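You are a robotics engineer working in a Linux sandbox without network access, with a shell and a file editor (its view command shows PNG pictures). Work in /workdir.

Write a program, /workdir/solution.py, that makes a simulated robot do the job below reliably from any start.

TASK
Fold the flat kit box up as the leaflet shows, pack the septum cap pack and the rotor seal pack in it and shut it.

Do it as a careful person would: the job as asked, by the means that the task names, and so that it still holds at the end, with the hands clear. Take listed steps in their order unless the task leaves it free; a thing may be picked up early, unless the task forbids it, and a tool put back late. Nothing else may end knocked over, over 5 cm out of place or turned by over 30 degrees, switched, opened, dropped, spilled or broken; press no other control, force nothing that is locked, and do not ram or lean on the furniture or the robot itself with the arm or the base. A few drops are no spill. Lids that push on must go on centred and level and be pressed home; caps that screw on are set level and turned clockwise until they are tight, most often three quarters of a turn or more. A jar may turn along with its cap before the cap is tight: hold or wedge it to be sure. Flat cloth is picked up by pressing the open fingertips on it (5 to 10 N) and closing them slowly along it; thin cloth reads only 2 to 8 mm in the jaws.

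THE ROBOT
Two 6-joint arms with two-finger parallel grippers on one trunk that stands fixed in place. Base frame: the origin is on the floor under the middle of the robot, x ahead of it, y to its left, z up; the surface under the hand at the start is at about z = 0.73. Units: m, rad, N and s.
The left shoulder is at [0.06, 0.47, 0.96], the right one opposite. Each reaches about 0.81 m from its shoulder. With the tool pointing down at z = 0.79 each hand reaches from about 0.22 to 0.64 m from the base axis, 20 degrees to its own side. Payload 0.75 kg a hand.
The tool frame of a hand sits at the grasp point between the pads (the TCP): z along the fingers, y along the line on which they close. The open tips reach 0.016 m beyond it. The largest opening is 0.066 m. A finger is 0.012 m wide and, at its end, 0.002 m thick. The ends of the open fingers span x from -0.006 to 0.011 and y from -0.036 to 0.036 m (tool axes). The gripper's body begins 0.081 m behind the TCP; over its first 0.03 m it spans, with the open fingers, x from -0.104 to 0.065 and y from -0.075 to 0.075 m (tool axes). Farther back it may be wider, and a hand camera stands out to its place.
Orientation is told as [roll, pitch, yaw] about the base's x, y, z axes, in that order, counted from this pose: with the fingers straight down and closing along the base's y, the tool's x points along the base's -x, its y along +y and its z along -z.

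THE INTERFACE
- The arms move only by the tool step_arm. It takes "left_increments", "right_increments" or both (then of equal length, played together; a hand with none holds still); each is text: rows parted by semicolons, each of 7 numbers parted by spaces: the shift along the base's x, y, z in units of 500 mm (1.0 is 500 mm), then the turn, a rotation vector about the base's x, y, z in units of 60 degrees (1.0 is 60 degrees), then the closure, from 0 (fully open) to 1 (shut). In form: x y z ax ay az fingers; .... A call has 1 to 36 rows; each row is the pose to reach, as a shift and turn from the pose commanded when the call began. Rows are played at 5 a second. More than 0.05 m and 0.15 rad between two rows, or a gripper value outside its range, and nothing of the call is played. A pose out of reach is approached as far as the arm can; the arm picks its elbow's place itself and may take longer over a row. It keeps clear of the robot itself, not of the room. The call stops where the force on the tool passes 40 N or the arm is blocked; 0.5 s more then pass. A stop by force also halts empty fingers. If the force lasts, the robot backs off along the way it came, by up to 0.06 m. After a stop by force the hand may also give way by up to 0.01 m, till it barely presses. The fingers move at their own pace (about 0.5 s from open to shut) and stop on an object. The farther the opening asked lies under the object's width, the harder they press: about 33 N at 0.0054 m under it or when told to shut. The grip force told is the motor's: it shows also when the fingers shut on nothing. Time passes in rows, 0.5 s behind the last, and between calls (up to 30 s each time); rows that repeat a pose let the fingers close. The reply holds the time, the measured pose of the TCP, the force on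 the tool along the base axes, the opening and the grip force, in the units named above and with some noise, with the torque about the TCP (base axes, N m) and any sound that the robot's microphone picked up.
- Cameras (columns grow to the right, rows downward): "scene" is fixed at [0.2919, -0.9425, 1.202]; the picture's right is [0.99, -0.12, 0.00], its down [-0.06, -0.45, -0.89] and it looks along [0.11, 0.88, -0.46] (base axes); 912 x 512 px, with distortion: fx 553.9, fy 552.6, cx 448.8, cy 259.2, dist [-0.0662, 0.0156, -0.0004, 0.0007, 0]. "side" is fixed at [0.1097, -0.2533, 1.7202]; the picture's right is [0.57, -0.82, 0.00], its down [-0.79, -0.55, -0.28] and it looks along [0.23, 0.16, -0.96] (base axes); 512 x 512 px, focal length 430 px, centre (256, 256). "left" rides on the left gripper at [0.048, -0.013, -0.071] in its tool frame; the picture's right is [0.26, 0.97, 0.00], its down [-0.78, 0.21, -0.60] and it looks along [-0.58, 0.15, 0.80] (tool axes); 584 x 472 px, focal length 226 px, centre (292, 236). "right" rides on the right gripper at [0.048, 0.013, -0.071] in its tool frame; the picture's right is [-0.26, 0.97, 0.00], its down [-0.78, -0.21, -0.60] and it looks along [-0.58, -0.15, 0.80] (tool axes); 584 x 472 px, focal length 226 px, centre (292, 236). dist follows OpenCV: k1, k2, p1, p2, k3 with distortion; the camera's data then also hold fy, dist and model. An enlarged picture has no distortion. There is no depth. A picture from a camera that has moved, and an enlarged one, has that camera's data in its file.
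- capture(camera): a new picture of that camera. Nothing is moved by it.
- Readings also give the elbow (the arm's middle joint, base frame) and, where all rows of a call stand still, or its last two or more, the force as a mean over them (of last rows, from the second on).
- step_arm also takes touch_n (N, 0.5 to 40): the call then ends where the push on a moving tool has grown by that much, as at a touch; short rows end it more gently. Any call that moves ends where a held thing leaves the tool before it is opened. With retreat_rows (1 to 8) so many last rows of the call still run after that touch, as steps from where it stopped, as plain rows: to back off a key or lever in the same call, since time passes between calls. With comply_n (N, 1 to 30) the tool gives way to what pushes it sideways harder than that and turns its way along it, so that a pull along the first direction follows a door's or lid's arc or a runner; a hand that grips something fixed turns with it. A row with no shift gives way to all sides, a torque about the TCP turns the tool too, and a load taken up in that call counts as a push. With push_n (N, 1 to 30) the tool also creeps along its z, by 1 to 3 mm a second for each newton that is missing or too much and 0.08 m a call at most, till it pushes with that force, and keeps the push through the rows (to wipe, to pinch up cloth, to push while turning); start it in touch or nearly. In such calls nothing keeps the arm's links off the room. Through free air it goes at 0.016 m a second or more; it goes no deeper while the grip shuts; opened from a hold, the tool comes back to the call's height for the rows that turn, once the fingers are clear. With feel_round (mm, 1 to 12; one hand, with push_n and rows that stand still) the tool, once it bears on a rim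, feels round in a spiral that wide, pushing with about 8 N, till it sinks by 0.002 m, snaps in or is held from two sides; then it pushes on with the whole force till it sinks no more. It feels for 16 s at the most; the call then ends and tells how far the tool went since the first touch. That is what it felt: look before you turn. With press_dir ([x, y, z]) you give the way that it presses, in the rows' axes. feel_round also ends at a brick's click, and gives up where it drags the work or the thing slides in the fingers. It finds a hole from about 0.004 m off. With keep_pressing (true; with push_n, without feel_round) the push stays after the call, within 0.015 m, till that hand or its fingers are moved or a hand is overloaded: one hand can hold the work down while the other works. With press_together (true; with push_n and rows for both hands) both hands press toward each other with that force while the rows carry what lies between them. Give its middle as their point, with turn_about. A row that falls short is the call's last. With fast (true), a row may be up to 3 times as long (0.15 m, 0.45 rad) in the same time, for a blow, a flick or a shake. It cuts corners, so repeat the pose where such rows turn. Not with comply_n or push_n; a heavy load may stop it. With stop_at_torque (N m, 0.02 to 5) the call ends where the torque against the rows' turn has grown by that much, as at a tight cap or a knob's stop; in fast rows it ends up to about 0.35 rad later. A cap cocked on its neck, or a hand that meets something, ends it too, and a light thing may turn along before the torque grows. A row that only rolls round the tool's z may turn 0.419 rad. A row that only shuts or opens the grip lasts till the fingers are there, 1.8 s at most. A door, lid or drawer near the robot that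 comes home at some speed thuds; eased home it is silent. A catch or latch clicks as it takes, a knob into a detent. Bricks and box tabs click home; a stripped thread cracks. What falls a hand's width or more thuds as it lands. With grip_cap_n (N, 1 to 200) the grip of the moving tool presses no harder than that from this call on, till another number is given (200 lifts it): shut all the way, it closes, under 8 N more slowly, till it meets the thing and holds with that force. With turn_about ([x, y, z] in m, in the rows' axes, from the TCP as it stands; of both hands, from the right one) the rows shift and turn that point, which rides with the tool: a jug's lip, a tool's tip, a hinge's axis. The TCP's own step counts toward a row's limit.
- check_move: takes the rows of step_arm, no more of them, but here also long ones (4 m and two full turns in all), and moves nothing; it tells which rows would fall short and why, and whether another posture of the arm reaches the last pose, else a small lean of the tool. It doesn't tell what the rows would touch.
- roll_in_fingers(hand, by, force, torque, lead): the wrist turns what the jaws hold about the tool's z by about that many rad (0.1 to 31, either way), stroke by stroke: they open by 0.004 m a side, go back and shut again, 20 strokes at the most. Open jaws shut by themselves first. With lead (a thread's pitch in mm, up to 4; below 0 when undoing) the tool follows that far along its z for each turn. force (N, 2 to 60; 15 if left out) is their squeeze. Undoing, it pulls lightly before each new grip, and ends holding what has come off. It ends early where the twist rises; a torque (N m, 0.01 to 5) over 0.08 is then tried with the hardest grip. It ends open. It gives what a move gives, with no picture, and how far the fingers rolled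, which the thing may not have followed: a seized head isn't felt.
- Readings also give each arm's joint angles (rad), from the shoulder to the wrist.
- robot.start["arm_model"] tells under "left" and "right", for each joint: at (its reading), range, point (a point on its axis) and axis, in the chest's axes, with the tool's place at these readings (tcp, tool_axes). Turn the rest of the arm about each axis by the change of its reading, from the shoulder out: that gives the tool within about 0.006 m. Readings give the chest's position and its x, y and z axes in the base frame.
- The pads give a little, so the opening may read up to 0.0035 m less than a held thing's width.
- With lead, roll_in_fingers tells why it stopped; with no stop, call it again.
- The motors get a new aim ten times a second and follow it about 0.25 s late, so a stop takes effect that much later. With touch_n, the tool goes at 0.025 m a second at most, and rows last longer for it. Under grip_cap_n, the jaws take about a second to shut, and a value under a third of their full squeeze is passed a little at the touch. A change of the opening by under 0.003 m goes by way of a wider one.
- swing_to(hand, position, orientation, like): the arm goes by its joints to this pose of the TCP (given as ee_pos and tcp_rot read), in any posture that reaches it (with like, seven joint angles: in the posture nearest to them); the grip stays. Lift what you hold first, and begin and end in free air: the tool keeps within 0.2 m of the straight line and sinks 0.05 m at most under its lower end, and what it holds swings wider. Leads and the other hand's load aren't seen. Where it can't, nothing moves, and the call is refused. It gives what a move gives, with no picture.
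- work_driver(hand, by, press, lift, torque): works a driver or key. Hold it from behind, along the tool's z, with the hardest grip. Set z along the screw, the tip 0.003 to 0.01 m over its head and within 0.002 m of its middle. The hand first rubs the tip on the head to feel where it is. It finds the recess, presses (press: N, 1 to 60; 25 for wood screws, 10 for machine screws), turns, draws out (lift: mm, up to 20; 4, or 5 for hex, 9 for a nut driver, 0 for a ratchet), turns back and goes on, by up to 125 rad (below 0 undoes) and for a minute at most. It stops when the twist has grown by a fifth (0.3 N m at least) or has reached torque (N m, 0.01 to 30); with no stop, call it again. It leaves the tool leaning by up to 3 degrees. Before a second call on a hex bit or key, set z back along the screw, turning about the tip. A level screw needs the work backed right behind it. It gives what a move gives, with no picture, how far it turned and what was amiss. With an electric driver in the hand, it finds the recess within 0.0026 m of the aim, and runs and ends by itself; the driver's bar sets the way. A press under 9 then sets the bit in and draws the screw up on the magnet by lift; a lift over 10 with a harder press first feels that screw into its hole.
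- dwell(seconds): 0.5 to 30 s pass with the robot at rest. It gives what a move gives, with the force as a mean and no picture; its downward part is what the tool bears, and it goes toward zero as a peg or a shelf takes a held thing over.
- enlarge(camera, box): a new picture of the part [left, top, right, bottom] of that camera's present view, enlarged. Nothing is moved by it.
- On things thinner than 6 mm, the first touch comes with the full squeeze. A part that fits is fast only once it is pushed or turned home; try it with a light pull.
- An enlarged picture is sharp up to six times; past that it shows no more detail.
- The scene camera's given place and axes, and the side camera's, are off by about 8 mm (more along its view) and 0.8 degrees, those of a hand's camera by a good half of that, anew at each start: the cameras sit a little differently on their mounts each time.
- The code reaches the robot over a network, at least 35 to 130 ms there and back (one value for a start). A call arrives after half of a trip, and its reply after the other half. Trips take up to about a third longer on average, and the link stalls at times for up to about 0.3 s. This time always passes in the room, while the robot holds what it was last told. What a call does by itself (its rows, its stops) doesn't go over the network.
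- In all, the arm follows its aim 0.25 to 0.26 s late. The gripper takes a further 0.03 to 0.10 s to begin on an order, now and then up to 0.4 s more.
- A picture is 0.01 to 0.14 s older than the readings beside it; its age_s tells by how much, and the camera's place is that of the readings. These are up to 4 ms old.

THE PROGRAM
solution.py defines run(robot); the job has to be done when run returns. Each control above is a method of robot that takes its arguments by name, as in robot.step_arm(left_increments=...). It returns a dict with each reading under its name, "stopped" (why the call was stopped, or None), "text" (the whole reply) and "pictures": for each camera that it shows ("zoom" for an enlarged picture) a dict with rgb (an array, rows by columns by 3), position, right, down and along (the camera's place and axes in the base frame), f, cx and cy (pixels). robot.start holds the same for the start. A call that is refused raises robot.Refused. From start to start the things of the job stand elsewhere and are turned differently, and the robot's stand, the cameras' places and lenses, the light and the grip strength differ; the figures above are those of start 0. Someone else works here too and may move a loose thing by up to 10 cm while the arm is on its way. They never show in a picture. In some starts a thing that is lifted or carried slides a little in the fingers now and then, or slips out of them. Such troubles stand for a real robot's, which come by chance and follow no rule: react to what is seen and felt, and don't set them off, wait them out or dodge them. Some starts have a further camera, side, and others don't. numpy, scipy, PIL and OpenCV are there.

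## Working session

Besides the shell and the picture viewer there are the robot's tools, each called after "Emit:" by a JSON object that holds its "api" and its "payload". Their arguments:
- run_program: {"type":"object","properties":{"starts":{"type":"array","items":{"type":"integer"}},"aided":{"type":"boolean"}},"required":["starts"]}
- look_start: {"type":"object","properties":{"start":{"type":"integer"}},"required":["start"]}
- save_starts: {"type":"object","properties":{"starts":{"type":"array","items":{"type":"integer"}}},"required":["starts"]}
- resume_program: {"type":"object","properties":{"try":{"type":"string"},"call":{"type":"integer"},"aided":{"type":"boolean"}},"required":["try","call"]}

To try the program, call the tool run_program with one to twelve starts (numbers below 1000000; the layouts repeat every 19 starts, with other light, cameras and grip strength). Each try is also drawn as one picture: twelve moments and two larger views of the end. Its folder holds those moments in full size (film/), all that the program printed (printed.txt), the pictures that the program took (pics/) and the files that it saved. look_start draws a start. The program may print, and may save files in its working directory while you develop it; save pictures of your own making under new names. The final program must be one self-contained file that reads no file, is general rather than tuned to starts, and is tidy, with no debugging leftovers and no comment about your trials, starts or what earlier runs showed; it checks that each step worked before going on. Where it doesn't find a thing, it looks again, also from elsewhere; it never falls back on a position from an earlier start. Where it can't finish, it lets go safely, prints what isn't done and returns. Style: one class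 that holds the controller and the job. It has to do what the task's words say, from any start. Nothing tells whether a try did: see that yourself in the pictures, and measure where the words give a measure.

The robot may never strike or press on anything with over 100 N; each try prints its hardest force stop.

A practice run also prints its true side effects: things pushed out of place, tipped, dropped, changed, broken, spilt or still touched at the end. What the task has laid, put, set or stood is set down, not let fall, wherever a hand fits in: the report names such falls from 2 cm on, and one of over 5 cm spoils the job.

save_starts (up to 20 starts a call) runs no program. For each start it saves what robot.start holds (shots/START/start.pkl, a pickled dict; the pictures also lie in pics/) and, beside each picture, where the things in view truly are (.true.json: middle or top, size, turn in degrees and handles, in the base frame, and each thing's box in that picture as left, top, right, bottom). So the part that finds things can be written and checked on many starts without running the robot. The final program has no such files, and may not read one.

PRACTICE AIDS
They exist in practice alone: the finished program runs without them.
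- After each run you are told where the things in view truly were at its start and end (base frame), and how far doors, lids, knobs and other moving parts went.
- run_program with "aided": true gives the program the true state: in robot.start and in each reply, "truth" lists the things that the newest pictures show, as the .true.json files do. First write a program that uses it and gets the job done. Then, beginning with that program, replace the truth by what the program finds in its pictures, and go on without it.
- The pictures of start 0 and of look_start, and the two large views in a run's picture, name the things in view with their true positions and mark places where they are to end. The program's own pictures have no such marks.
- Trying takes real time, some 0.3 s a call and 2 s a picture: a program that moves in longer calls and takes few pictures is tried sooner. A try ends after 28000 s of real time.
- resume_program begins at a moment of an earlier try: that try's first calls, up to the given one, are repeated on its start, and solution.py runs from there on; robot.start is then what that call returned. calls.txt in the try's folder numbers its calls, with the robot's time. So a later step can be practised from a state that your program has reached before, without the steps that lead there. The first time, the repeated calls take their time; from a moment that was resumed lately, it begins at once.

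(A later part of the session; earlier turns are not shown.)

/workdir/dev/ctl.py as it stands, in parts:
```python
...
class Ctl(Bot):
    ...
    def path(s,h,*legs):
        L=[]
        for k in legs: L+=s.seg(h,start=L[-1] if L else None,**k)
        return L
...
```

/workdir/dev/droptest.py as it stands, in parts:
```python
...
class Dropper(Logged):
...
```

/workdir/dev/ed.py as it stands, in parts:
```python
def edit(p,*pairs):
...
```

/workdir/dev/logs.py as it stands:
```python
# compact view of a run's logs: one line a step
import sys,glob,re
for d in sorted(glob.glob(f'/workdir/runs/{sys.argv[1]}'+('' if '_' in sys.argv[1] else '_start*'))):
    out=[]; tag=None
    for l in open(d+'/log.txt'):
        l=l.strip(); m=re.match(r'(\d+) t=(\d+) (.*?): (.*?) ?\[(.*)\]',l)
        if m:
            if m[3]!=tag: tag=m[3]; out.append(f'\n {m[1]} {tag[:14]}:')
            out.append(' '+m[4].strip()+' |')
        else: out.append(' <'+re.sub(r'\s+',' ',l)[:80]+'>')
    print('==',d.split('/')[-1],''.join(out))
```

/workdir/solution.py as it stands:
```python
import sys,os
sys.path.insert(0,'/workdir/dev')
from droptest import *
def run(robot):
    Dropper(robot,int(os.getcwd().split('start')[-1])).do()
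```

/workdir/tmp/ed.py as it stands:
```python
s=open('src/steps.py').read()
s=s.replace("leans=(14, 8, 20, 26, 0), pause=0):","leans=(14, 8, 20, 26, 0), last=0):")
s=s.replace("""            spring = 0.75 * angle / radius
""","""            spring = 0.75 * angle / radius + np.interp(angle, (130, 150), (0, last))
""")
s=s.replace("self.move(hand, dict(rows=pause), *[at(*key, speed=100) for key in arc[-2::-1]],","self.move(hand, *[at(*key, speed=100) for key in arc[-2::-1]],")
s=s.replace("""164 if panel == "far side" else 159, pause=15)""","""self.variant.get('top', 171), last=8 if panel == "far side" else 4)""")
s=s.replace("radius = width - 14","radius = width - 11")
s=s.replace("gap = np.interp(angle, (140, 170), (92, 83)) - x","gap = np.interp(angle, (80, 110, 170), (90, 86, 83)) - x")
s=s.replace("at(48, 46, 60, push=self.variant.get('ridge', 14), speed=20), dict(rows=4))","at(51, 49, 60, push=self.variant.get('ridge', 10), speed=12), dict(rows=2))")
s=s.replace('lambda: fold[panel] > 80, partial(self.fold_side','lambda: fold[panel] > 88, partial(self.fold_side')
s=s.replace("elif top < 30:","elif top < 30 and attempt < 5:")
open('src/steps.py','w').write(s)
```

```bash
cd /workdir; cat src/looks.py; sed -n 258,325p src/steps.py
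```

```text
    # ------------------------------------------------------------------ looking

    def views(self, cameras, whole=False):
        """New pictures with their cameras' poses. The scene camera's shows the box's
        surroundings or, if asked, the whole table."""
        views = []
        for camera in cameras:
            if camera in HANDS:
                reply = self.robot.capture(camera=camera)
            else:
                reply = self.robot.enlarge(camera=camera, box=self.framing(whole))
            self.reading = {**self.reading, **reply}
            picture = reply["pictures"][camera if camera in HANDS else "zoom"]
            view, mount, joints = read_picture(picture), given_pose(picture), None
            if view:
                if camera in HANDS:
                    (p, R), joints = self.tcp(camera), self.joints(camera)
                    mount = dict(place=R.T @ (mount["place"] - p) - TIP, axes=R.T @ mount["axes"])
                view.update(camera=camera, mount=mount, joints=joints, slack=PLAY[camera])
                views.append(dict(view, **camera_pose(view, self.errors[camera])))
        return views

    def framing(self, whole):
        """The part of the scene camera's picture that holds the box."""
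        picture = self.robot.start["pictures"]["scene"]
        size = np.array(picture["rgb"].shape[1::-1])
        if whole:
            return [0, 0, *size.tolist()]
        view = dict(given_pose(picture), f=picture["f"], centre=[picture["cx"], picture["cy"]])
        room = [*lattice((-150, 170), (-310, 230), (0, 60)), (0, -150, 190)]
        uv = project(view, placed(self.box, room))
        first = np.clip(uv.min(0), 0, size - 20)
        return [*first.tolist(), *np.clip(uv.max(0), first + 20, size).tolist()]

    def survey(self, attempt):
        """Finds the blank, and on it the errors of both arms and all cameras."""
        self.errors = {camera: 0 * size for camera, size in ERRORS.items()}
        for hand in HANDS if attempt else ():
            self.swing(hand, np.array([270 + 60 * (attempt % 3), 140 * SIDE[hand] - 50, 260]))
        self.box = find_blank(self.views(ERRORS, whole=True))
        for hand in HANDS:
            self.swing(hand, REST[hand])
        sightings = []
        self.sight("scene", sightings)
        for hand in HANDS[::-1]:
            for way in self.viewpoints(hand):
                self.move(hand, *self.route(hand, way, 55))
                self.sight(hand, sightings)
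            self.move(hand, *self.route(hand, dict(p=REST[hand], R=TOOL_DOWN, gap=OPEN), 90))
        cameras, box = [seen["camera"] for seen in sightings], self.box
        if "scene" in cameras and min(map(cameras.count, HANDS)) >= 5:
            self.look()
            self.calibrated = np.abs(self.box - box).max() < 3

    def viewpoints(self, hand):
        """Ways from which the hand's camera sees the flat blank with the wrist turned widely."""
        side = SIDE[hand]
        for x, y, z, lean, azimuth, roll in (
            (0, 0, 150, 10, 50, 0), (-30, 0, 110, 15, 0, 60), (40, 20, 90, 25, 60, 120),
            (20, -50, 80, 25, 130, 70), (-40, -10, 70, 20, 90, -20), (60, -20, 70, 30, 80, -60),
            (-60, 0, 60, 10, 20, 30), (30, 0, 60, 30, 20, 80),
        ):
            p = placed(self.box, [x, 20 + side * (90 - y), z])
            R = (yawed(-side * azimuth) @ about_y(-np.radians(lean))
                 @ yawed(side * (azimuth - roll)) @ TOOL_DOWN)
            for _ in range(30):
                if p[0] > 255 and self.reaches(hand, dict(p=p, R=R)):
                    yield dict(p=p, R=R, gap=OPEN)
                    break
                back = (SHOULDER[hand] - p) * [1, 1, 0]
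                distance = np.linalg.norm(back)
                p = p + (10 * back / distance if distance > 480 else [8, 0, 4])

    def sight(self, camera, sightings):
        """Adds a camera's sighting of the flat blank, and calibrates anew."""
        count = sum(seen["camera"] == camera for seen in sightings)
        slack = ROUGH / (1 + count) ** 1.5 if camera in HANDS else np.repeat([30, 0.03], 3)
        for view in self.views([camera]):
            if seen := sighting(dict(view, slack=slack), self.box):
                sightings.append(seen)
                aims = {hand: self.solve(hand, self.aim[hand]) for hand in HANDS}
                self.box, self.errors = calibrated(sightings, self.box, self.errors)
                for hand, q in aims.items():
                    self.aim[hand]["p"], self.aim[hand]["R"] = forward(hand, q, self.errors[hand])

    def overlook(self, sideways):
        """Views of the box from the scene camera and from the hands that aren't holding it.
        The front wall and the lid are also viewed along their hinges."""
        if self.part == "lid":
            self.holding.clear()
        ys = {"left": max(self.focus, 90 if self.holding else 60),
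              "right": min(self.focus, -40 if self.holding else -20)}
        if self.lid_slope() > 12:
            ys["right"] = -200
        free = [hand for hand in HANDS if hand not in self.holding]
        if free:
            self.play({hand: self.route(hand, self.hover(hand, ys[hand]), 90) for hand in free})
        views = self.views(free + ["scene"])
        hand, y = CHAINS.get(self.part, (None, 0))
        if sideways and hand in free:
            way = self.reachable(hand, (
                [self.pad(hand, x, y + SIDE[hand] * back, 200, 90, OPEN, lean=20)]
                for back in (0, 40, 80, 120) for x in (-110, -80, -50)))[0]
            self.move(hand, *self.route(hand, way, 200))
            views += self.views([hand])
            self.move(hand, *self.route(hand, self.hover(hand, ys[hand]), 200))
        return views

    def look(self, sideways=True):
        """Finds how the box now lies and is folded, and notices packs that have been moved."""
        parts = [self.part] if self.part and (sideways or self.part not in CHAINS) else []
        for attempt in range(4):
            views = self.overlook(sideways)
            known = np.r_[self.box, list(self.fold.values())]
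            state, fit = tracked(views, known, parts)
            if fit < 0.55 or fit < self.fit - 0.12:
                fixed = LOCKED if "inner wall" in self.folded else ()
                springy = [part for part in self.folded if part not in fixed]
                others = [tracked(views, relocated(views, known, parts), parts),
                          tracked(views, state, springy + parts)]
                state, fit = max([(state, fit + 0.03)] + others, key=lambda item: item[1])
            if fit > 0.4:
                self.box, self.fit = state[:3], fit
                self.fold.update(zip(NAMES, state[3:]))
                if np.abs(state - known)[:2].max() < 45:
                    break
            else:
                self.holding.clear()
                self.focus = (0, -120, 100, 0)[attempt]
        else:
            raise RuntimeError("the box is not seen")
        for name in self.loose:
            fit, pose = find_pack(views, name)
            if fit > 0.65:
                self.packs[name] = pose

    def still_there(self, name):
        """Whether the left hand's camera shows a pack where it was last seen."""
        fit, pose = find_pack(self.views(["left"]), name, self.packs[name])
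        return fit > 0.2 and np.hypot(*(pose - self.packs[name])[:2]) < 12

    def locate(self, name):
        """Finds a pack exactly from just above it; if it isn't there, looks over the table."""
        spot = self.packs.get(name)
        for outlook in (None, (330, 230), (470, 180), (300, 60), (420, 330), (450, 20)):
            if outlook:
                way = dict(self.lifted("left", np.r_[outlook, 0], TOOL_DOWN, 210), gap=OPEN)
                self.move("left", *self.route("left", way, 210))
                _, spot = find_pack(self.views(["left", "scene"], whole=True), name)
            for _ in range(0 if spot is None else 3):
                fit, pose = self.see_pack(name, spot)
                if fit > 0.3 and np.abs(pose - spot)[:2].max() > 20:
                    spot = pose
                elif fit > 0.5:
                    self.packs[name] = pose
                    return
                elif fit > 0.3 and name not in self.upset:
                    self.upset.add(name)
                else:
                    break
        raise RuntimeError(f"the {name} is not seen")

    def see_pack(self, name, spot):
        """How clearly the left hand's camera shows a pack from above the spot, and its pose.
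        One that may be upset is viewed from two places."""
        away, views = spot[:2] - SHOULDER["left"][:2], []
        frame = [*spot[:2], np.degrees(np.arctan2(away[1], away[0])) + 90]
        for aside in (-25, 45) if name in self.upset else (0,):
            way = self.reachable("left", (
                [self.pad("left", aside, back, 100, gap=OPEN, lean=lean, frame=frame)]
                for back in (15, 45, -15, 75) for lean in (15, 25, 5, 35, 45)))[0]
            self.move("left", *self.route("left", way, 90))
            views += self.views(["left"])
        return find_pack(views, name, spot, name in self.upset)
        bite = min(z, 14)                           # how far the fingertip is below the edge
        angles = np.linspace(90, top, 2 + int(top - 90) // 9)
        arc = [(*free_edge(radius, a), np.interp(a, (80, 135), (OPEN, 32))) for a in angles]
        at = self.leaning(hand, partial(self.across, hand, panel, roll=roll, finger=1),
                          [(u + 5, 0, OPEN), (u + 5, 70, OPEN)] + arc, leans)
        self.travel(hand, at(u + 5, z - bite + 3, OPEN))
        bias, table = self.bias[hand], 0
        if bite < 14:
            self.move(hand, at(u + 5, 0, OPEN, push=3, speed=20), dict(rows=1))
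            table = self.miss(hand)[2] + 0.5
        ways = [at(u + 4, z - bite + table, OPEN),
                at(u - 1, z - bite + table, OPEN, pull=-4, rows=4)]
        for angle in range(int(start) + 4, 58, 4):
            u, z = free_edge(width, angle)
            ways.append(at(u - 1, z - bite + table, OPEN, push=-1,
                           pull=-np.interp(angle, (20, 55), (4, 2))))
        for key, angle in zip(arc, angles):
            spring = 0.75 * angle / radius + np.interp(angle, (130, 150), (0, last))
            ways.append(at(*key, pull=-spring * sin(angle), push=-spring * cos(angle), speed=60))
        self.move(hand, *ways, dict(rows=1))
        self.insist(hand)
        self.bias[hand] = bias
        clear = np.interp(top, (92, 135), (width, 22))
        self.move(hand, *[at(*key, speed=100) for key in arc[-2::-1]],
                  at(clear, radius, OPEN, speed=100), at(clear, 70, OPEN))

    def fold_side(self, panel, attempt):
        self.focus = -20
        self.bring_box((355, -70, 0) if panel == "far side" else (402, -70, -5))
        if self.fold[panel] < 5:
            self.stand_aside("left")
            return self.crease("right", panel, attempt)
        self.hold("left", -18 * PANELS[panel][2][0], 55)
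        top, last = (165, 5) if panel == "far side" else (163, 1)
        self.turn_over("right", panel, self.fold[panel], top, last=last)

    def fold_ear(self, panel, attempt):
        """Folds an ear so far over that it springs back to square."""
        sx, sy = np.sign(PANELS[panel][1])
        hand = "left" if sy > 0 else "right"
        self.focus = sy * 60
        self.bring_box((340, -28, 0))
        self.hold(OTHER[hand], 0, -100 * sy)
        if self.fold[panel] > 55:
            self.flatten_ear(hand, sx, sy, self.fold[panel])
        elif self.twist_ear(hand, sx, sy, self.fold[panel], self.fold[PANELS[panel][0]]):
            self.flatten_ear(hand, sx, sy, 62)

    def twist_ear(self, hand, sx, sy, ear, side):
        """Pinches an ear from above and twists it in about its hinge."""
        def at(angle, gap=0, out=0):
            heading = self.box[2] + sy * 90 + sx * sy * angle + (180 if sx > 0 else 0)
            spot = (sx * (81.5 + out - 32 * sin(angle)), sy * (68.2 + 32 * cos(angle)), 30)
            return dict(p=placed(self.box, spot), R=yawed(heading) @ TOOL_DOWN, gap=gap)

        start, out = max(ear, 0), 38 * cos(side)
        astride = at(start, 50, out + 20 * sin(start - ear))
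        self.travel(hand, astride)
        self.move(hand, astride, dict(at(start, 0, out), rows=2), dict(at(start), rows=2))
        gripped = self.width(hand) > 0.3
        if gripped:
            self.move(hand, *[at(*key) for key in between([[start], [128], [75]], 7)])
        self.move(hand, dict(gap=30, rows=2), dict(p=self.aim[hand]["p"] + 35 * UP, speed=100))
        return gripped

    def flatten_ear(self, hand, sx, sy, ear):
        """One finger sweeps the ear round against the side wall, which the other one backs."""
        def at(angle, z=31, lean=0):
```

```bash
cd /workdir; cat dev/droptest.py; cat dev/aid.py; cat dev/launcher.py; cat dev/t2.py; cat dev/loc.py; ls dev
```

```text
# practice only: lets each pack fall once on its way into the box, to try the recovery
from aid import *
DIST={0:(0,0),1:(20,50),2:(40,25),3:(55,70),4:(70,90),5:(85,40),6:(110,110),7:(300,130),8:(48,60),9:(62,12)}
class Dropper(Logged):
    def __init__(s,robot,k): super().__init__(robot); s.drops=dict(zip(PACKS,DIST[k%10]))
    def pack(s,name,attempt): s.now=name; return super().pack(name,attempt)
    def set_down(s,way,lift):
        d=s.drops.pop(getattr(s,'now',None),None)
        if d is None: return super().set_down(way,lift)
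        over=dict(raised(way,lift),gap=0); h=over['p'][2]
        a=s.solve('left',s.lifted('left',s.aim['left']['p'],s.aim['left']['R'],h)); b=s.solve('left',over)
        for q in np.linspace(a,b,100):
            p,R=forward('left',q,s.errors['left'])
            if np.hypot(*(p-over['p'])[:2])<=d+.5: break
        s.move('left',*s.route('left',dict(p=np.r_[p[:2],h],R=R,gap=0),h)); s.move('left',dict(gap=60,rows=3)); s.move('left',dict(gap=0,rows=3))
        s.log('   DROP',s.now[:3],d,within(s.box,p).round())
        return False
    def locate(s,name):
        try: super().locate(name)
        finally:
            t=s.T.get(name)
            if t and hasattr(s,'now'): s.log('   TRUE',within(s.box,gauge(np.array(t['centre'])*1000,*s.G[::-1])).round().astype(int),'z',round(t['centre'][2]*1000-730),'tilt',t.get('tilt'))
# development harness: the real job class, plus logs (against the truth, if given) and recorded pictures
import numpy as np,pickle,cv2,traceback,os,sys,time
sys.path.insert(0,'/workdir/dev')
np.set_printoptions(precision=1,suppress=True,linewidth=200)
SRC='/workdir/src'
def load(parts=('head','sight','packs','arms','looks','steps')):
    g={}; exec(compile(''.join(open(f'{SRC}/{p}.py').read() for p in parts),'core','exec'),g); return g
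CORE=load(); globals().update({k:v for k,v in CORE.items() if k[:2]!='__' and k!='run'})
import box as OB
def wrapped(a,p=360.): return (a+p/2)%p-p/2
TN={n:n.replace('far','left').replace('near','right').replace('wing','lid wing').replace('flap','lid flap') for n in PANELS if n!='floor'}
OLD={n:k for n,t in TN.items() for k,v in OB.TRUE.items() if v==t}
PIV=dict(front=(0,71.6),top=(0,119.8),inner=(0,126.3),back=(0,-71.7),lid=(0,-119.5),side=(81.5,0),bear=(106.2,-68.2),fear=(106.2,68.2),wing=(76.8,-186.4),flap=(0,-252.4))
SHORT={n:''.join(w[0] for w in n.split()) for n in PANELS}; SHORT.update({'flap':'flap','lid':'lid','front wall':'front','back wall':'back','wall top':'top','inner wall':'in'})
def truth_pose(N):
    A={OLD[n]:N[t]['now'] for n,t in TN.items() if t in N}; F=OB.frames(A); a=[]; b=[]
    for k,v in OB.TRUE.items():
        ch=[]; p=OB.PAN[k][0]
        while p!='base': ch.append(p); p=OB.PAN[p][0]
        if v in N and all(c in A for c in ch):
            p=PIV[k.strip('+-')]; a.append(complex(*(F[k]@[p[0]*(-1 if k[-1]=='-' else 1),p[1],1.5,1])[:2])); b.append(complex(*N[v]['pivot'][:2])*1000)
    t=N['flat kit box']; a=np.array(a+[0]); b=np.array(b+[complex(*t['centre'][:2])*1000])
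    r=np.sum((b-b.mean())*np.conj(a-a.mean()))+1e4*np.exp(1j*np.radians(t['yaw']-180)); r/=abs(r); o=b.mean()-r*a.mean()
    return np.array([o.real,o.imag,np.degrees(np.angle(r))])
def gauge(st,pose,true): return np.r_[placed(true,np.r_[within(pose,st),0])[:2],st[2]+true[2]-pose[2]]
class Spy:
    def __init__(s,rb,job): s._rb=rb; s._job=job; s.start=rb.start; s.Refused=rb.Refused
    def __getattr__(s,k):
        f=getattr(s._rb,k)
        def g(**kw): r=f(**kw); s._job.heard(k,kw,r); return r
        return g
class Logged(KitBoxJob):
    def __init__(s,robot):
        s.T={}; s.n=0; s.shown={}; s.logf=open('log.txt','a'); s.tracef=open('trace.txt','w'); s.tag='survey'; s.t=0; s.fresh={}; s.batch=[]; s.G=None; s.note(robot.start); s.hard=0
        super().__init__(Spy(robot,s))
    def log(s,*a): print(*a,file=s.logf,flush=True); print('#',*a,file=s.tracef,flush=True)
    def note(s,r):
        for t in r.get('truth') or []:
            k=t['name'].replace('flat kit box ','')
            s.T[k]=t
            if r.get('pictures'): s.fresh[k]=t
    def angles(s,T=None): T=T or s.T; return {n:T[t]['now'] for n,t in TN.items() if t in T}
    def changed(s,key,A,lim=1.5):
        P=s.shown.setdefault(key,{}); C={k:v for k,v in A.items() if abs(v-P.get(k,0))>lim}; P.update(C); return C
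    def heard(s,k,kw,r):
        s.n+=1; s.note(r); s.t=r.get('time_s',s.t)
        if r.get('pictures'): s.pic=list(r['pictures'].values())[0]
        tx=' | '.join(l for l in r.get('text','').split('\n') if l and not l.startswith(('time_s','left_','right_','chest','left joints','right joints','stops so far')))
        if tx and k not in('capture','enlarge') and 'limit at' not in tx: s.log('   TEXT',s.n,tx[:130])
    def play(s,paths,**o):
        who=[f.name for f in traceback.extract_stack() if f.filename=='core' and f.name not in('move','play','attempt','<lambda>')][-2:]
        try: return super().play(paths,**o)
        finally:
            R=yawed(s.box[2]); t=s.T.get('flat kit box'); L=f"{s.n} {'/'.join(who)}"
            for h in paths: L+=f" {h[0]} at{(R.T@(s.aim[h]['p']-[*s.box[:2],0])).round().astype(int)} e{(R.T@s.miss(h)).round().astype(int)} dR{np.degrees(R.T@rotation_vector(s.tip(h)[1]@s.aim[h]['R'].T)).round(1)} F{np.linalg.norm(s.reading[h+'_contact_force']):.0f} w{s.width(h):.1f}/{s.aim[h]['gap']:.1f} g{s.reading[h+'_grip_force']:.0f}"
            if t and s.G: L+=f" box{within(s.box,gauge(np.array(t['centre'])*1000,*s.G[::-1])).round().astype(int)}"+(f" tilt{t['tilt']}" if t['tilt'] else '')
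            X=' '.join(f'{SHORT[k]}={v:.0f}' for k,v in s.changed('trace',s.angles()).items())
            print(L.replace('[ ','[').replace('  ',' '),X,file=s.tracef,flush=True)
    def views(s,cameras,whole=False):
        V=[]
        for c in cameras:
            for v in super().views([c],whole):
                V.append(v); s.batch.append(dict({k:x for k,x in v.items() if k not in('tone','kinds')},jpg=cv2.imencode('.jpg',s.pic['rgb'],[cv2.IMWRITE_JPEG_QUALITY,96,cv2.IMWRITE_JPEG_SAMPLING_FACTOR,cv2.IMWRITE_JPEG_SAMPLING_FACTOR_444])[1]))
        return V
    def state(s): return np.r_[s.box,list(s.fold.values())]
    def keep(s,tag,before=None):
        true=None
        if 'flat kit box' in s.fresh and s.G: A=s.angles(s.fresh); true=np.r_[gauge(truth_pose(s.fresh),*s.G[::-1]),[A.get(n,np.nan) for n in NAMES]]
        os.makedirs('looks',exist_ok=True)
        pickle.dump(dict(tag=tag,n=s.n,views=s.batch,before=before,state=s.state(),true=true,T=dict(s.fresh),G=s.G,packs=dict(s.packs),part=s.part,folded=list(s.folded),errors=dict(s.errors),fit=s.fit),open(f'looks/{s.n:04d}.pkl','wb')); s.batch=[]; s.fresh={}
        return true
    def look(s,sideways=True):
        if s.batch: s.keep('misc')
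        s.fresh={}; before=s.state(); c=time.process_time()
        try: super().look(sideways)
        finally:
            if not s.G and 'flat kit box' in s.fresh: s.G=(before[:3].copy(),truth_pose(s.fresh))
            nv=len(s.batch); true=s.keep(s.tag,before); st=s.state(); C=s.changed('look',s.fold,3.5); L=' '.join(f'{SHORT[k]}={v:.0f}' for k,v in C.items())
            if true is not None:
                e=st-true; bad=' '.join(f'{n}{e[i]:+.0f}' for i,n in enumerate(['x','y','yaw']+[SHORT[n] for n in NAMES]) if abs(e[i])>(3 if i<3 else 6))
                if bad: L+=f' (ERR {bad})'
            s.log(f'{s.n} t={s.t:.0f} {s.tag}: {L} q{s.fit*100:.0f}'+(f' v{nv}' if nv>4 else ''),s.box.round(),f'{time.process_time()-c:.1f}s')
    def locate(s,name):
        s.fresh={}
        try: super().locate(name)
        finally:
            t=s.fresh.get(name); p=s.packs.get(name); L=f'   PACK {name[:3]} {None if p is None else p[:3 if lies_flat(p) else 6].round().astype(int)}'+' UPSET'*(name in s.upset)+(f' v{len(s.batch)}' if len(s.batch)>1 else '')
            if t and s.G and p is not None:
                e=gauge(p,*s.G)-[*np.array(t['centre'][:2])*1000,t['yaw']]; e[2]=wrapped(e[2],180)
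                if np.abs(e).max()>3: L+=f' ERR{e.round()}'
            s.log(L); s.keep('locate')
    def still_there(s,name):
        r=super().still_there(name); v=s.batch[-1:]; f=find_pack([dict(v[0],**read_picture(s.pic))],name,s.packs[name]) if v else None
        s.log('   THERE' if r else '   GONE',round(f[0],2),'' if f[1] is None else (f[1]-s.packs[name])[:2].round().astype(int)); s.keep('there'); return r
    def withdraw(s):
        if sys.exc_info()[0]: s.log("   FAIL",s.n,traceback.format_exc().strip().split('\n')[-1].replace('RuntimeError: ','').replace('the force on the tool passed its limit at','').replace('stopped in ','')[:34],'/'.join([f.name for f in traceback.extract_tb(sys.exc_info()[2]) if f.name not in('move','play','attempt')][-3:]))
        super().withdraw()
    def steps(s):
        for name,*x in super().steps():
            s.tag=name.replace('fold the ','').replace('roll the front wall over and lock it','front'); yield name,*x
    def achieve(s,part,done,action):
        pickle.dump({k:v for k,v in s.__dict__.items() if k not in('robot','logf','tracef','reading','pic','batch')},open(f'state_{s.n:04d}.pkl','wb'))
        r=super().achieve(part,done,action)
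        if not r: s.log('NOT DONE',s.tag)
        elif 'shut' in s.tag: s.log('ALL DONE')
        return r
import sys
sys.path.insert(0,'/workdir/dev')
from aid import *
def run(robot):
    Logged(robot).do()
from loc import *
F={'far side':89,'near side':89,'front wall':90,'wall top':90,'inner wall':90,'far front ear':90,'near front ear':90,'far back ear':90,'near back ear':90,'far wing':95,'near wing':90,'flap':68}
r,s=local((400,82,0),F,packs=((.48,.21,0),(.58,.15,-1.57)),where='dry2')
s.box=np.array([400,82,0.]); s.fold.update(F); s.loose=list(PACKS); s.folded=['far side','near side']
for n in PACKS: s.locate(n)
s.look(); on=False
for name,*st in s.steps():
    on=on or 'raise' in name
    if on: s.achieve(*st)
s.withdraw()
from aid import *
import sim
def local(pose,rest={},packs=None,shot=0,where='dry'):
    os.system(f'rm -rf /workdir/runs/{where}_start0'); os.makedirs(f'/workdir/runs/{where}_start0'); os.chdir(f'/workdir/runs/{where}_start0')
    r=sim.Sim(pose=(pose[0]/1000,pose[1]/1000,np.radians(pose[2])),rest={OLD[k]:v for k,v in rest.items()},packs=packs,cams=pickle.load(open(f'/workdir/shots/{shot}/start.pkl','rb'))['pictures'])
    def swing_to(hand,position,orientation):
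        i=list(sim.SH).index(hand); R=sim.rpy2R(orientation); g=r.aim.copy(); g[i*7:i*7+6]=sim.ik(hand,np.array(position),R); r.cmd[hand]=(np.array(position),R); r.run(1.5,g); r.run(.5); r.calls+=1; return r.out()
    r.swing_to=swing_to
    return r,Logged(r)
__pycache__
aid.py
box.py
cal1.py
cal2.py
col1.py
crstat.py
ctl.py
droptest.py
dry.py
ed.py
ends.py
exp.py
id1.py
id2.py
id3.py
job.py
launcher.py
lib.py
lint.py
loc.py
logs.py
mont.py
p1.py
p2.py
p3.py
p4.py
p5.py
p6.py
p7.py
p8.py
qe.py
showlook.py
sim.py
t1.py
t2.py
t3.py
t4.py
t5.py
t6.py
t7.py
topv.py
topv2.py
v1.py
v10.py
v11.py
v2.py
v3.py
v4.py
v5.py
v6.py
v7.py
v8.py
v9.py
vis.py
vis0.py
```

```bash
cd /workdir; cat dev/ed.py; cp old/solution_066.py solution.py; python - <<'E'
import sys; sys.path.insert(0,'dev')
from ed import edit
edit('arms','''        """place with the first of the leans at which the hand reaches all the keys."""
        for lean in leans:''','''        """place with the first of the leans at which the hand reaches all the keys."""
        keys = list(keys)
        for lean in leans:''')
E
cd dev; (OMP_NUM_THREADS=1 timeout 550 python t2.py 2>&1 | tail -20); cd ..; python dev/logs.py dry2
```

```text
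def edit(p,*pairs):
    p=p if '/' in p else f'/workdir/src/{p}.py'; s=open(p).read()
    for a,b in zip(pairs[::2],pairs[1::2]):
        if isinstance(a,tuple):
            assert s.count(a[0])==1,a
            i=s.index(a[0]); j=s.index(a[1],i+1) if a[1] else len(s); s=s[:i]+b+s[j:]
        else:
            assert s.count(a)==1,(s.count(a),a)
            s=s.replace(a,b)
    open(p,'w').write(s)
== dry2_start0  <TEXT 1 heard: click, click> <PACK sep [480 210 0] v3> <PACK rot [580 150 -91] v3>
 14 survey: front=90 top=90 in=90 flap=67 fs=90 ffe=90 fbe=90 fw=95 ns=90 nfe=90 nbe=90 nw=90 q66 |
 25 raise the back: q70 | lid=20 q72 | back=32 lid=26 fw=91 q59 | <PACK sep [480 210 0]> <THERE 0.98 [1 1]> <PACK sep [416 41 -89]>
 67 pack the septu: q53 | <PACK rot [580 151 -89]> <THERE 0.93 [ 0 -1]> <PACK rot [354 42 -90]>
 82 pack the rotor: q54 |
 100 shut the lid: back=90 lid=93 (ERR flap-19) q61 | <ALL DONE>
```

```bash
cd /workdir; cat dev/sim.py | head -150; nproc
```

```text
# rough local physics model with the robot's interface (no pictures)
import sys,os,runpy,mujoco; sys.path.insert(0,'/workdir/dev')
from ctl import *
from scipy.spatial import ConvexHull
S=lambda v:' '.join(f'{x:.6g}' for x in np.ravel(v))
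FING=[(x,y,0) for x in(-3.5,8.5) for y in(0,1.5)]+[(x,y,62) for x in(-22,27) for y in(0,24)]+[(x,y,72) for x in(-25,30) for y in(0,24)]+[(x,y,90) for x in(-12,16) for y in(0,22)]
HAND={'rail':((-25,25),(-70,70),(88,125)),'cam':((32,65),(-28,28),(85,110)),'d405':((-108,-58),(-23,23),(113,160)),'neck':((-60,30),(-30,30),(125,216))}
LEN={'front':163,'top':157,'inner':157,'back':162,'lid':154,'flap':143,'side':136,'fear':43,'bear':43,'wing':119}
KH=.03/np.radians(15)/136
def build(pose,ang0={},packs=None,mu=.35):
    A='';W=''
    def panel(n):
        nonlocal A
        par,p,d,poly=PAN[n]; P=np.array(poly,float)
        if n=='inner': P=P[np.abs(P[:,1]-176)>.1]
        V=np.array([(*q,z) for q in P for z in(0,3)])/1000
        A+=f'<mesh name="{n}" vertex="{S(V)}"/>'; s=f'<geom name="{n}" type="mesh" mesh="{n}" density="170" friction="{mu}"/>'
        bx=lambda nm,x0,x1,y0,y1:f'<geom name="{nm}" type="box" pos="{S([(x0+x1)/2e3,(y0+y1)/2e3,.0015])}" size="{S([abs(x1-x0)/2e3,(y1-y0)/2e3,.0015])}" density="170" friction="{mu}"/>'
        if n=='base': s=bx('base',-81.5,81.5,-71.7,62.8)+bx('b1',-81.5,81.5,67.4,71.6)+bx('b2',-26.5,26.5,62.8,67.4)+bx('b3',63.5,81.5,62.8,67.4)+bx('b4',-81.5,-63.5,62.8,67.4)
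        if n=='inner': s+=bx('t1',28.5,61.5,173,175.9)+bx('t2',-61.5,-28.5,173,175.9)
        if par: k=KH*LEN[n.strip("+-")]; s=f'<joint name="{n}" pos="{S([p[0]/1000,p[1]/1000,.0015])}" axis="{d[1]} {-d[0]} 0" stiffness="{k}" damping="{k*.03}" armature="2e-5" range="-1 3.1"/>'+s
        else: s='<freejoint name="box"/>'+s
        for c in PAN:
            if PAN[c][0]==n: s+=panel(c)
        return f'<body name="{n}"'+(f' pos="{pose[0]} {pose[1]} .73" euler="0 0 {pose[2]}"' if not par else '')+f'>{s}</body>'
    W+=panel('base'); E='';U=''
    for i,(sz,p) in enumerate(zip(((.045,.024,.012),(.039,.021,.011)),packs or((.56,.2,0),(.56,.12,0)))):
        W+=f'<body name="pack{i}" pos="{p[0]} {p[1]} {.73+sz[2]}" euler="0 0 {p[2]}"><freejoint/><geom name="pack{i}" type="box" size="{S(sz)}" mass=".04" friction=".5"/></body>'
    for sy in(1,-1): A+=f'<mesh name="f{sy}" vertex="{S([(x/1e3,sy*y/1e3,.016-h/1e3) for x,y,h in FING])}"/>'
    for h in SH:
        g=SG[h]; J=lambda i,ax:f'<joint name="{h}{i}" axis="{ax}" frictionloss="{BAND[i]*KJ[i]*1.1}" damping="{KJ[i]*.06}" armature="{KJ[i]*.0008}" solreffriction=".004 1" solimpfriction=".9995 .9999 .001"/>'
        I=lambda m:f'<inertial pos="0 0 .05" mass="{m}" diaginertia=".002 .002 .002"/>'
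        H=''.join(f'<geom name="{h}_{n}" type="box" pos="{S([np.mean(x)/1e3,np.mean(y)/1e3,.016-np.mean(z)/1e3])}" size="{S([np.ptp(v)/2e3 for v in(x,y,z)])}" mass=".02"/>' for n,(x,y,z) in HAND.items())
        for sy in(1,-1): H+=f'<body name="{h}f{sy}" gravcomp="1"><joint name="{h}f{sy}" type="slide" axis="0 {sy} 0" range="0 .0335" damping="60" armature=".3"/><geom name="{h}_f{sy}" type="mesh" mesh="f{sy}" mass=".03" friction="1" priority="2"/></body>'
        b=lambda p:f'<body gravcomp="1" pos="{S(p)}">'
        W+=b(SH[h])+J(0,f'0 0 {g}')+J(1,'0 1 0')+I(.8)+b([.06,0,.3])+J(2,'0 1 0')+I(.5)+f'<geom name="{h}_fore" type="capsule" size=".028" fromto="0 0 0 0 0 .29" contype="2" conaffinity="2"/>'+b([0,0,LF])+J(3,f'0 0 {g}')+J(4,'0 1 0')+J(5,f'0 0 {g}')+I(.3)+f'<body name="{h}" gravcomp="1" pos="0 0 {LW}">{H}</body></body></body></body>'
        E+=f'<joint joint1="{h}f1" joint2="{h}f-1" solref=".004 1"/>'
        U+=''.join(f'<position joint="{h}{i}" kp="{KJ[i]}"/>' for i in range(6))+f'<position joint="{h}f1" kp="12000" forcerange="-50 50"/>'
    X=''.join(f'<exclude body1="{h}f1" body2="{h}f-1"/>' for h in SH)
    return mujoco.MjModel.from_xml_string(f'''<mujoco><compiler angle="radian"/><option timestep=".001" cone="elliptic" impratio="10" integrator="implicitfast"/><default><geom solref=".004 1" solimp=".97 .99 .001"/></default><asset>{A}</asset>
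<worldbody><geom name="table" type="box" pos=".6 0 .68" size=".4 1 .05" friction=".45" priority="1"/><geom name="platform" type="box" pos="0 0 .79" size=".18 .7 .04"/>{W}</worldbody><contact>{X}</contact><equality>{E}</equality><actuator>{U}</actuator></mujoco>''')
class Sim:
    class Refused(Exception): pass
    def __init__(s,pose=(.36,-.02,0),rest={},packs=None,mu=float(os.environ.get('MU',.7)),err=None,cams=None):
        s.cams=cams
        s.m=build(pose,packs=packs,mu=mu); s.d=mujoco.MjData(s.m); m,d=s.m,s.d; s.N=[n for n in PAN if n!='base']; s.ia=np.array([m.joint(n).qposadr[0] for n in s.N])
        s.rest=np.radians([rest.get(n,0.) for n in s.N]); d.qpos[s.ia]=s.rest; s.ja={h:m.joint(h+'0').qposadr[0] for h in SH}; s.cmd={}; s.frames=[]; s.calls=0; s.latch=False
        s.err={h:np.zeros(6) for h in SH}; s.aim=np.zeros(14); s.touch={}; s.cap_n={}
        for i,h in enumerate(SH):
            p=np.array([.33,-.3*SG[h],.95]); q=ik(h,p,R0); d.qpos[s.ja[h]:s.ja[h]+6]=q; s.aim[i*7:i*7+6]=q; s.cmd[h]=fk(h,q); d.ctrl[i*7:i*7+6]=q
        s.f=s.aim.copy(); mujoco.mj_forward(m,d); s.start=s.out()
        if cams: s.start['pictures']={c:s.picture(c) for c in cams}
    def run(s,T,goal=None):
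        m,d=s.m,s.d; n=round(T/.01); a0=s.aim.copy(); goal=a0 if goal is None else goal
        for k in range(n):
            s.aim=a0+(goal-a0)*(k+1)/n; s.aim[[6,13]]=goal[[6,13]]; s.f+=(s.aim-s.f)*.08; c=s.f.copy()
            for i,h in enumerate(SH): c[i*7:i*7+6]+=sag(c[i*7:i*7+6])+s.err[h]
            d.ctrl[:]=c; a=d.qpos[s.ia]; s.rest+=.02*(np.maximum(0,.6*(a-.21)-s.rest)+.5*np.minimum(0,a+.38-s.rest)); m.qpos_spring[s.ia]=s.rest
            if not hasattr(s,'k0'): s.ji=[m.joint(n).id for n in s.N]; s.k0=m.jnt_stiffness[s.ji]*[1.6 if n=='top' else 1.3 for n in s.N]
            m.jnt_stiffness[s.ji]=s.k0*np.minimum(1,15.2/(np.degrees(s.rest).clip(0)/1.5+12))
            i=[s.N.index(n) for n in('front','top','inner')]
            if not s.latch and np.abs(np.degrees(a[i])-90).max()<float(os.environ.get('LATCH',8)) and abs(np.degrees(a[i]).sum()-270)<6 and abs(np.degrees(a[i[0]])-90)<6: s.latch=True; s.noise='heard: click, click'
            if s.latch:
                m.qpos_spring[s.ia[i]]=np.pi/2
                for n_ in('front','top','inner'): m.jnt_stiffness[m.joint(n_).id]=5; m.dof_damping[m.joint(n_).dofadr[0]]=.1
            mujoco.mj_step(m,d,10)
            if k%5==0:
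                f=np.zeros(6)
                for j in range(d.ncon):
                    g=sorted(m.geom(int(x)).name for x in d.contact.geom[j]); hs=[x for x in g if '_' in x]
                    if hs and(len(hs)==2 or any(x[-2:] not in('f1','-1') for x in hs) or 'platform' in g): mujoco.mj_contactForce(m,d,j,f); key=(s.calls+1,*g); s.touch[key]=max(s.touch.get(key,0),f[0])
    def force(s,h):
        F=np.zeros(3); f=np.zeros(6); m,d=s.m,s.d
        for j in range(d.ncon):
            for sg,g in zip((-1,1),d.contact.geom[j]):
                if m.geom(int(g)).name.startswith(h+'_'): mujoco.mj_contactForce(m,d,j,f); F+=sg*d.contact.frame[j].reshape(3,3).T@f[:3]
        return F
    def out(s,**k):
        m,d=s.m,s.d; r=dict(time_s=d.time,stopped=None,text=s.__dict__.pop('noise',''),**k)
        for i,h in enumerate(SH):
            q=d.qpos[s.ja[h]:s.ja[h]+6]-s.err[h]; p,R=fk(h,q); r.update({h+'_ee_pos':list(p),h+'_tcp_rot':list(R2rpy(R)),h+'_joint angles':list(np.insert(q,2,0)),h+'_contact_force':list(s.force(h)),h+'_gripper_width':2*d.qpos[s.ja[h]+6],h+'_grip_force':abs(d.actuator_force[i*7+6])/2})
        R=d.body('base').xmat.reshape(3,3); o=d.body('base').xpos
        T=[dict(name='flat kit box',centre=list(o+R[:,2]*.0015),yaw=np.degrees(np.arctan2(R[1,0],R[0,0]))+180,tilt=round(np.degrees(np.arccos(min(1,R[2,2])))))]
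        for n,a in zip(s.N,d.qpos[s.ia]): T.append(dict(name='flat kit box '+TRUE[n],now=np.degrees(a),pivot=list(d.body(n).xpos+d.body(n).xmat.reshape(3,3)@[PIV[n.strip('+-')][0]/1000*(-1 if n[-1]=='-' else 1),PIV[n.strip('+-')][1]/1000,.0015])))
        for i,n in enumerate(('septum cap pack','rotor seal pack')): Q=d.body(f'pack{i}').xmat; T.append(dict(name=n,centre=list(d.body(f'pack{i}').xpos),yaw=np.degrees(np.arctan2(Q[3],Q[0]))))
        r['truth']=T; return r
    def step_arm(s,**k):
        A={h:np.array([[float(x) for x in r.split()] for r in k[h+'_increments'].split(';')]) for h in SH if h+'_increments' in k}; c0=dict(s.cmd)
        for i,h in enumerate(SH):
            if h in A and 'grip_cap_n' in k: s.m.actuator_forcerange[i*7+6]=np.array([-2,2])*min(25,k['grip_cap_n'])
        for j in range(len(next(iter(A.values())))):
            goal=s.aim.copy()
            for i,h in enumerate(SH):
                if h in A:
                    a=A[h][j]; s.cmd[h]=(c0[h][0]+a[:3]*.5,rv(a[3:6]*np.pi/3)@c0[h][1]); q=ik(h,*s.cmd[h]); assert q is not None and margin(h,*s.cmd[h])>0,('unreachable',h,q)
                    goal[i*7:i*7+6]=q; goal[i*7+6]=.033*(1-a[6])-(.002 if a[6]>.99 else 0)
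            s.run(.2,goal)
        s.run(.5); s.calls+=1; return s.out()
    def dwell(s,seconds): s.run(min(seconds,2)); s.calls+=1; return s.out()
    def capture(s,camera): s.calls+=1; return s.out(pictures={camera:s.picture(camera) if s.cams else None})
    def enlarge(s,camera,box): s.calls+=1; return s.out(pictures={'zoom':s.picture(camera,box)})
    def picture(s,cam,box=None):
        m,d=s.m,s.d; P=dict(s.cams[cam]); H,W=P['rgb'].shape[:2]; T=P
        if cam in SH:
            g=-SG[cam]; ax=np.array([[g*.26,.97,0],[-.78,g*.21,-.6],[-.58,g*.15,.8]]); U,_,V=np.linalg.svd(ax); ax=U@V; q=d.qpos[s.ja[cam]:s.ja[cam]+6]; T=dict(P)
            for D,qq in((P,q-s.err[cam]),(T,q)):
                p,R=fk(cam,qq); D['position']=p+R@[.048,-g*.013,-.071]; D['right'],D['down'],D['along']=ax@R.T
        P.pop('dist',None); P.pop('fy',None)
        if box is not None:
            k=min(6,W/(box[2]-box[0]),H/(box[3]-box[1])); P['f']*=k; P['cx']=(P['cx']-box[0])*k; P['cy']=(P['cy']-box[1])*k; W,H=int((box[2]-box[0])*k),int((box[3]-box[1])*k)
        x,y=np.meshgrid((np.arange(W)+.5-P['cx'])/P['f'],(np.arange(H)+.5-P['cy'])/P['f']); V=x[...,None]*T['right']+y[...,None]*T['down']+T['along']; V/=np.linalg.norm(V,axis=2)[...,None]
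        g=np.zeros(W*H,np.int32); D=np.zeros(W*H); Nn=np.zeros(W*H*3); grp=np.array([1,1,1,1,1,0],np.uint8); own=m.geom(cam+'_cam').id if cam in SH else None
        if own: m.geom_group[own]=5
        mujoco.mj_multiRay(m,d,np.array(T['position']),V.ravel(),grp,1,-1,g,D,Nn,W*H,10); Nn=Nn.reshape(-1,3)
        if own: m.geom_group[own]=0
        names=[m.geom(i).name for i in range(m.ngeom)]
        col=np.array([(35,35,38) if '_' in n or n=='platform' else (120,148,108) if n=="table" else (50,90,190) if n=='pack0' else (190,45,40) if n=='pack1' else (215,180,130) for n in names]+[(170,170,175)],float); im=col[g]
        for i,n in enumerate(names):
            if n in PAN: im[(g==i)&(Nn@d.body(n).xmat.reshape(3,3)[:,2]<.5)]=(170,125,80)
        im=im*(.65+.35*np.clip(Nn@unit([.3,-.3,.9]),0,1))[:,None]
        P['rgb']=cv2.GaussianBlur(im.reshape(H,W,3),(0,0),.7).astype(np.uint8); return P
    def render(s,c,az=-60,el=35,dist=.6,half=.17,W=380,H=300):
        m,d=s.m,s.d; e=np.array([cosd(el)*cosd(az),cosd(el)*sind(az),sind(el)]); r=unit(np.cross([0,0,1],e)); u=np.cross(e,r); o=np.asarray(c,float)+e*dist
        x,y=np.meshgrid(np.linspace(-1,1,W)*half,np.linspace(1,-1,H)*half*H/W); V=x[...,None]*r+y[...,None]*u-e*dist; V/=np.linalg.norm(V,axis=2)[...,None]
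        g=np.zeros(W*H,np.int32); D=np.zeros(W*H); Nn=np.zeros(W*H*3); grp=np.array([1,1,1,0,0,0],np.uint8); m.geom_group[m.geom('platform').id]=4
        mujoco.mj_multiRay(m,d,o,V.ravel(),grp,1,-1,g,D,Nn,W*H,10)
        col=np.array([(110,110,190) if n.startswith('left') else (190,120,110) if n.startswith('right') else (90,140,90) if n=='table' else (220,220,220) if 'pack' in n else (90,200,250) if 'ear' in n else (140,200,215) if 'wing' in n or n in('flap','top') else (120,180,230) for n in(m.geom(i).name for i in range(m.ngeom))]+[(255,255,255)],float)
        im=(col[g]*(.55+.45*np.abs(Nn.reshape(-1,3)@unit([.3,-.5,.8])))[:,None]).reshape(H,W,3); g=g.reshape(H,W); im[(g!=np.roll(g,1,0))|(g!=np.roll(g,1,1))]*=.5
        return im.astype(np.uint8)
    def snap(s,tag,c,**k):
        im=s.render(c,**k); cv2.putText(im,str(tag),(4,14),0,.5,(0,0,0),1); s.frames.append(im)
    def finish(s,cols=4):
        for k,v in s.touch.items():
            if v>0: print('TOUCH',k,round(v,1))
        F=s.frames
        if F: F=F+[F[0]*0]*(-len(F)%cols); cv2.imwrite('/workdir/tmp/a.png',np.vstack([np.hstack(F[i:i+cols]) for i in range(0,len(F),cols)]))
def local(**k):
    os.makedirs('/workdir/tmp/dry',exist_ok=True); os.chdir('/workdir/tmp/dry'); r=Sim(**k); b=Ctl(r); b.logf=sys.stdout; return r,b
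def localjob(view={},c=(0,0,30),**k):
    from job import Job
    os.makedirs('/workdir/tmp/dry',exist_ok=True); os.chdir('/workdir/tmp/dry'); r=Sim(**k); b=Job(r); b.logf=sys.stdout; b.see(); b.snap=lambda tag:r.snap(tag,b.B.p(*c),**view); return r,b
2
```

```bash
cd /workdir; cat > solution.py <<'E'
import sys,os
sys.path.insert(0,'/workdir/dev')
from droptest import *
def run(robot):
    Dropper(robot,int(os.getcwd().split('start')[-1])).do()
E
du -sh runs; df -h /workdir | tail -1
```

```text
6.9G	runs
/dev/vda        252G  8.4G   73G  11% /
```

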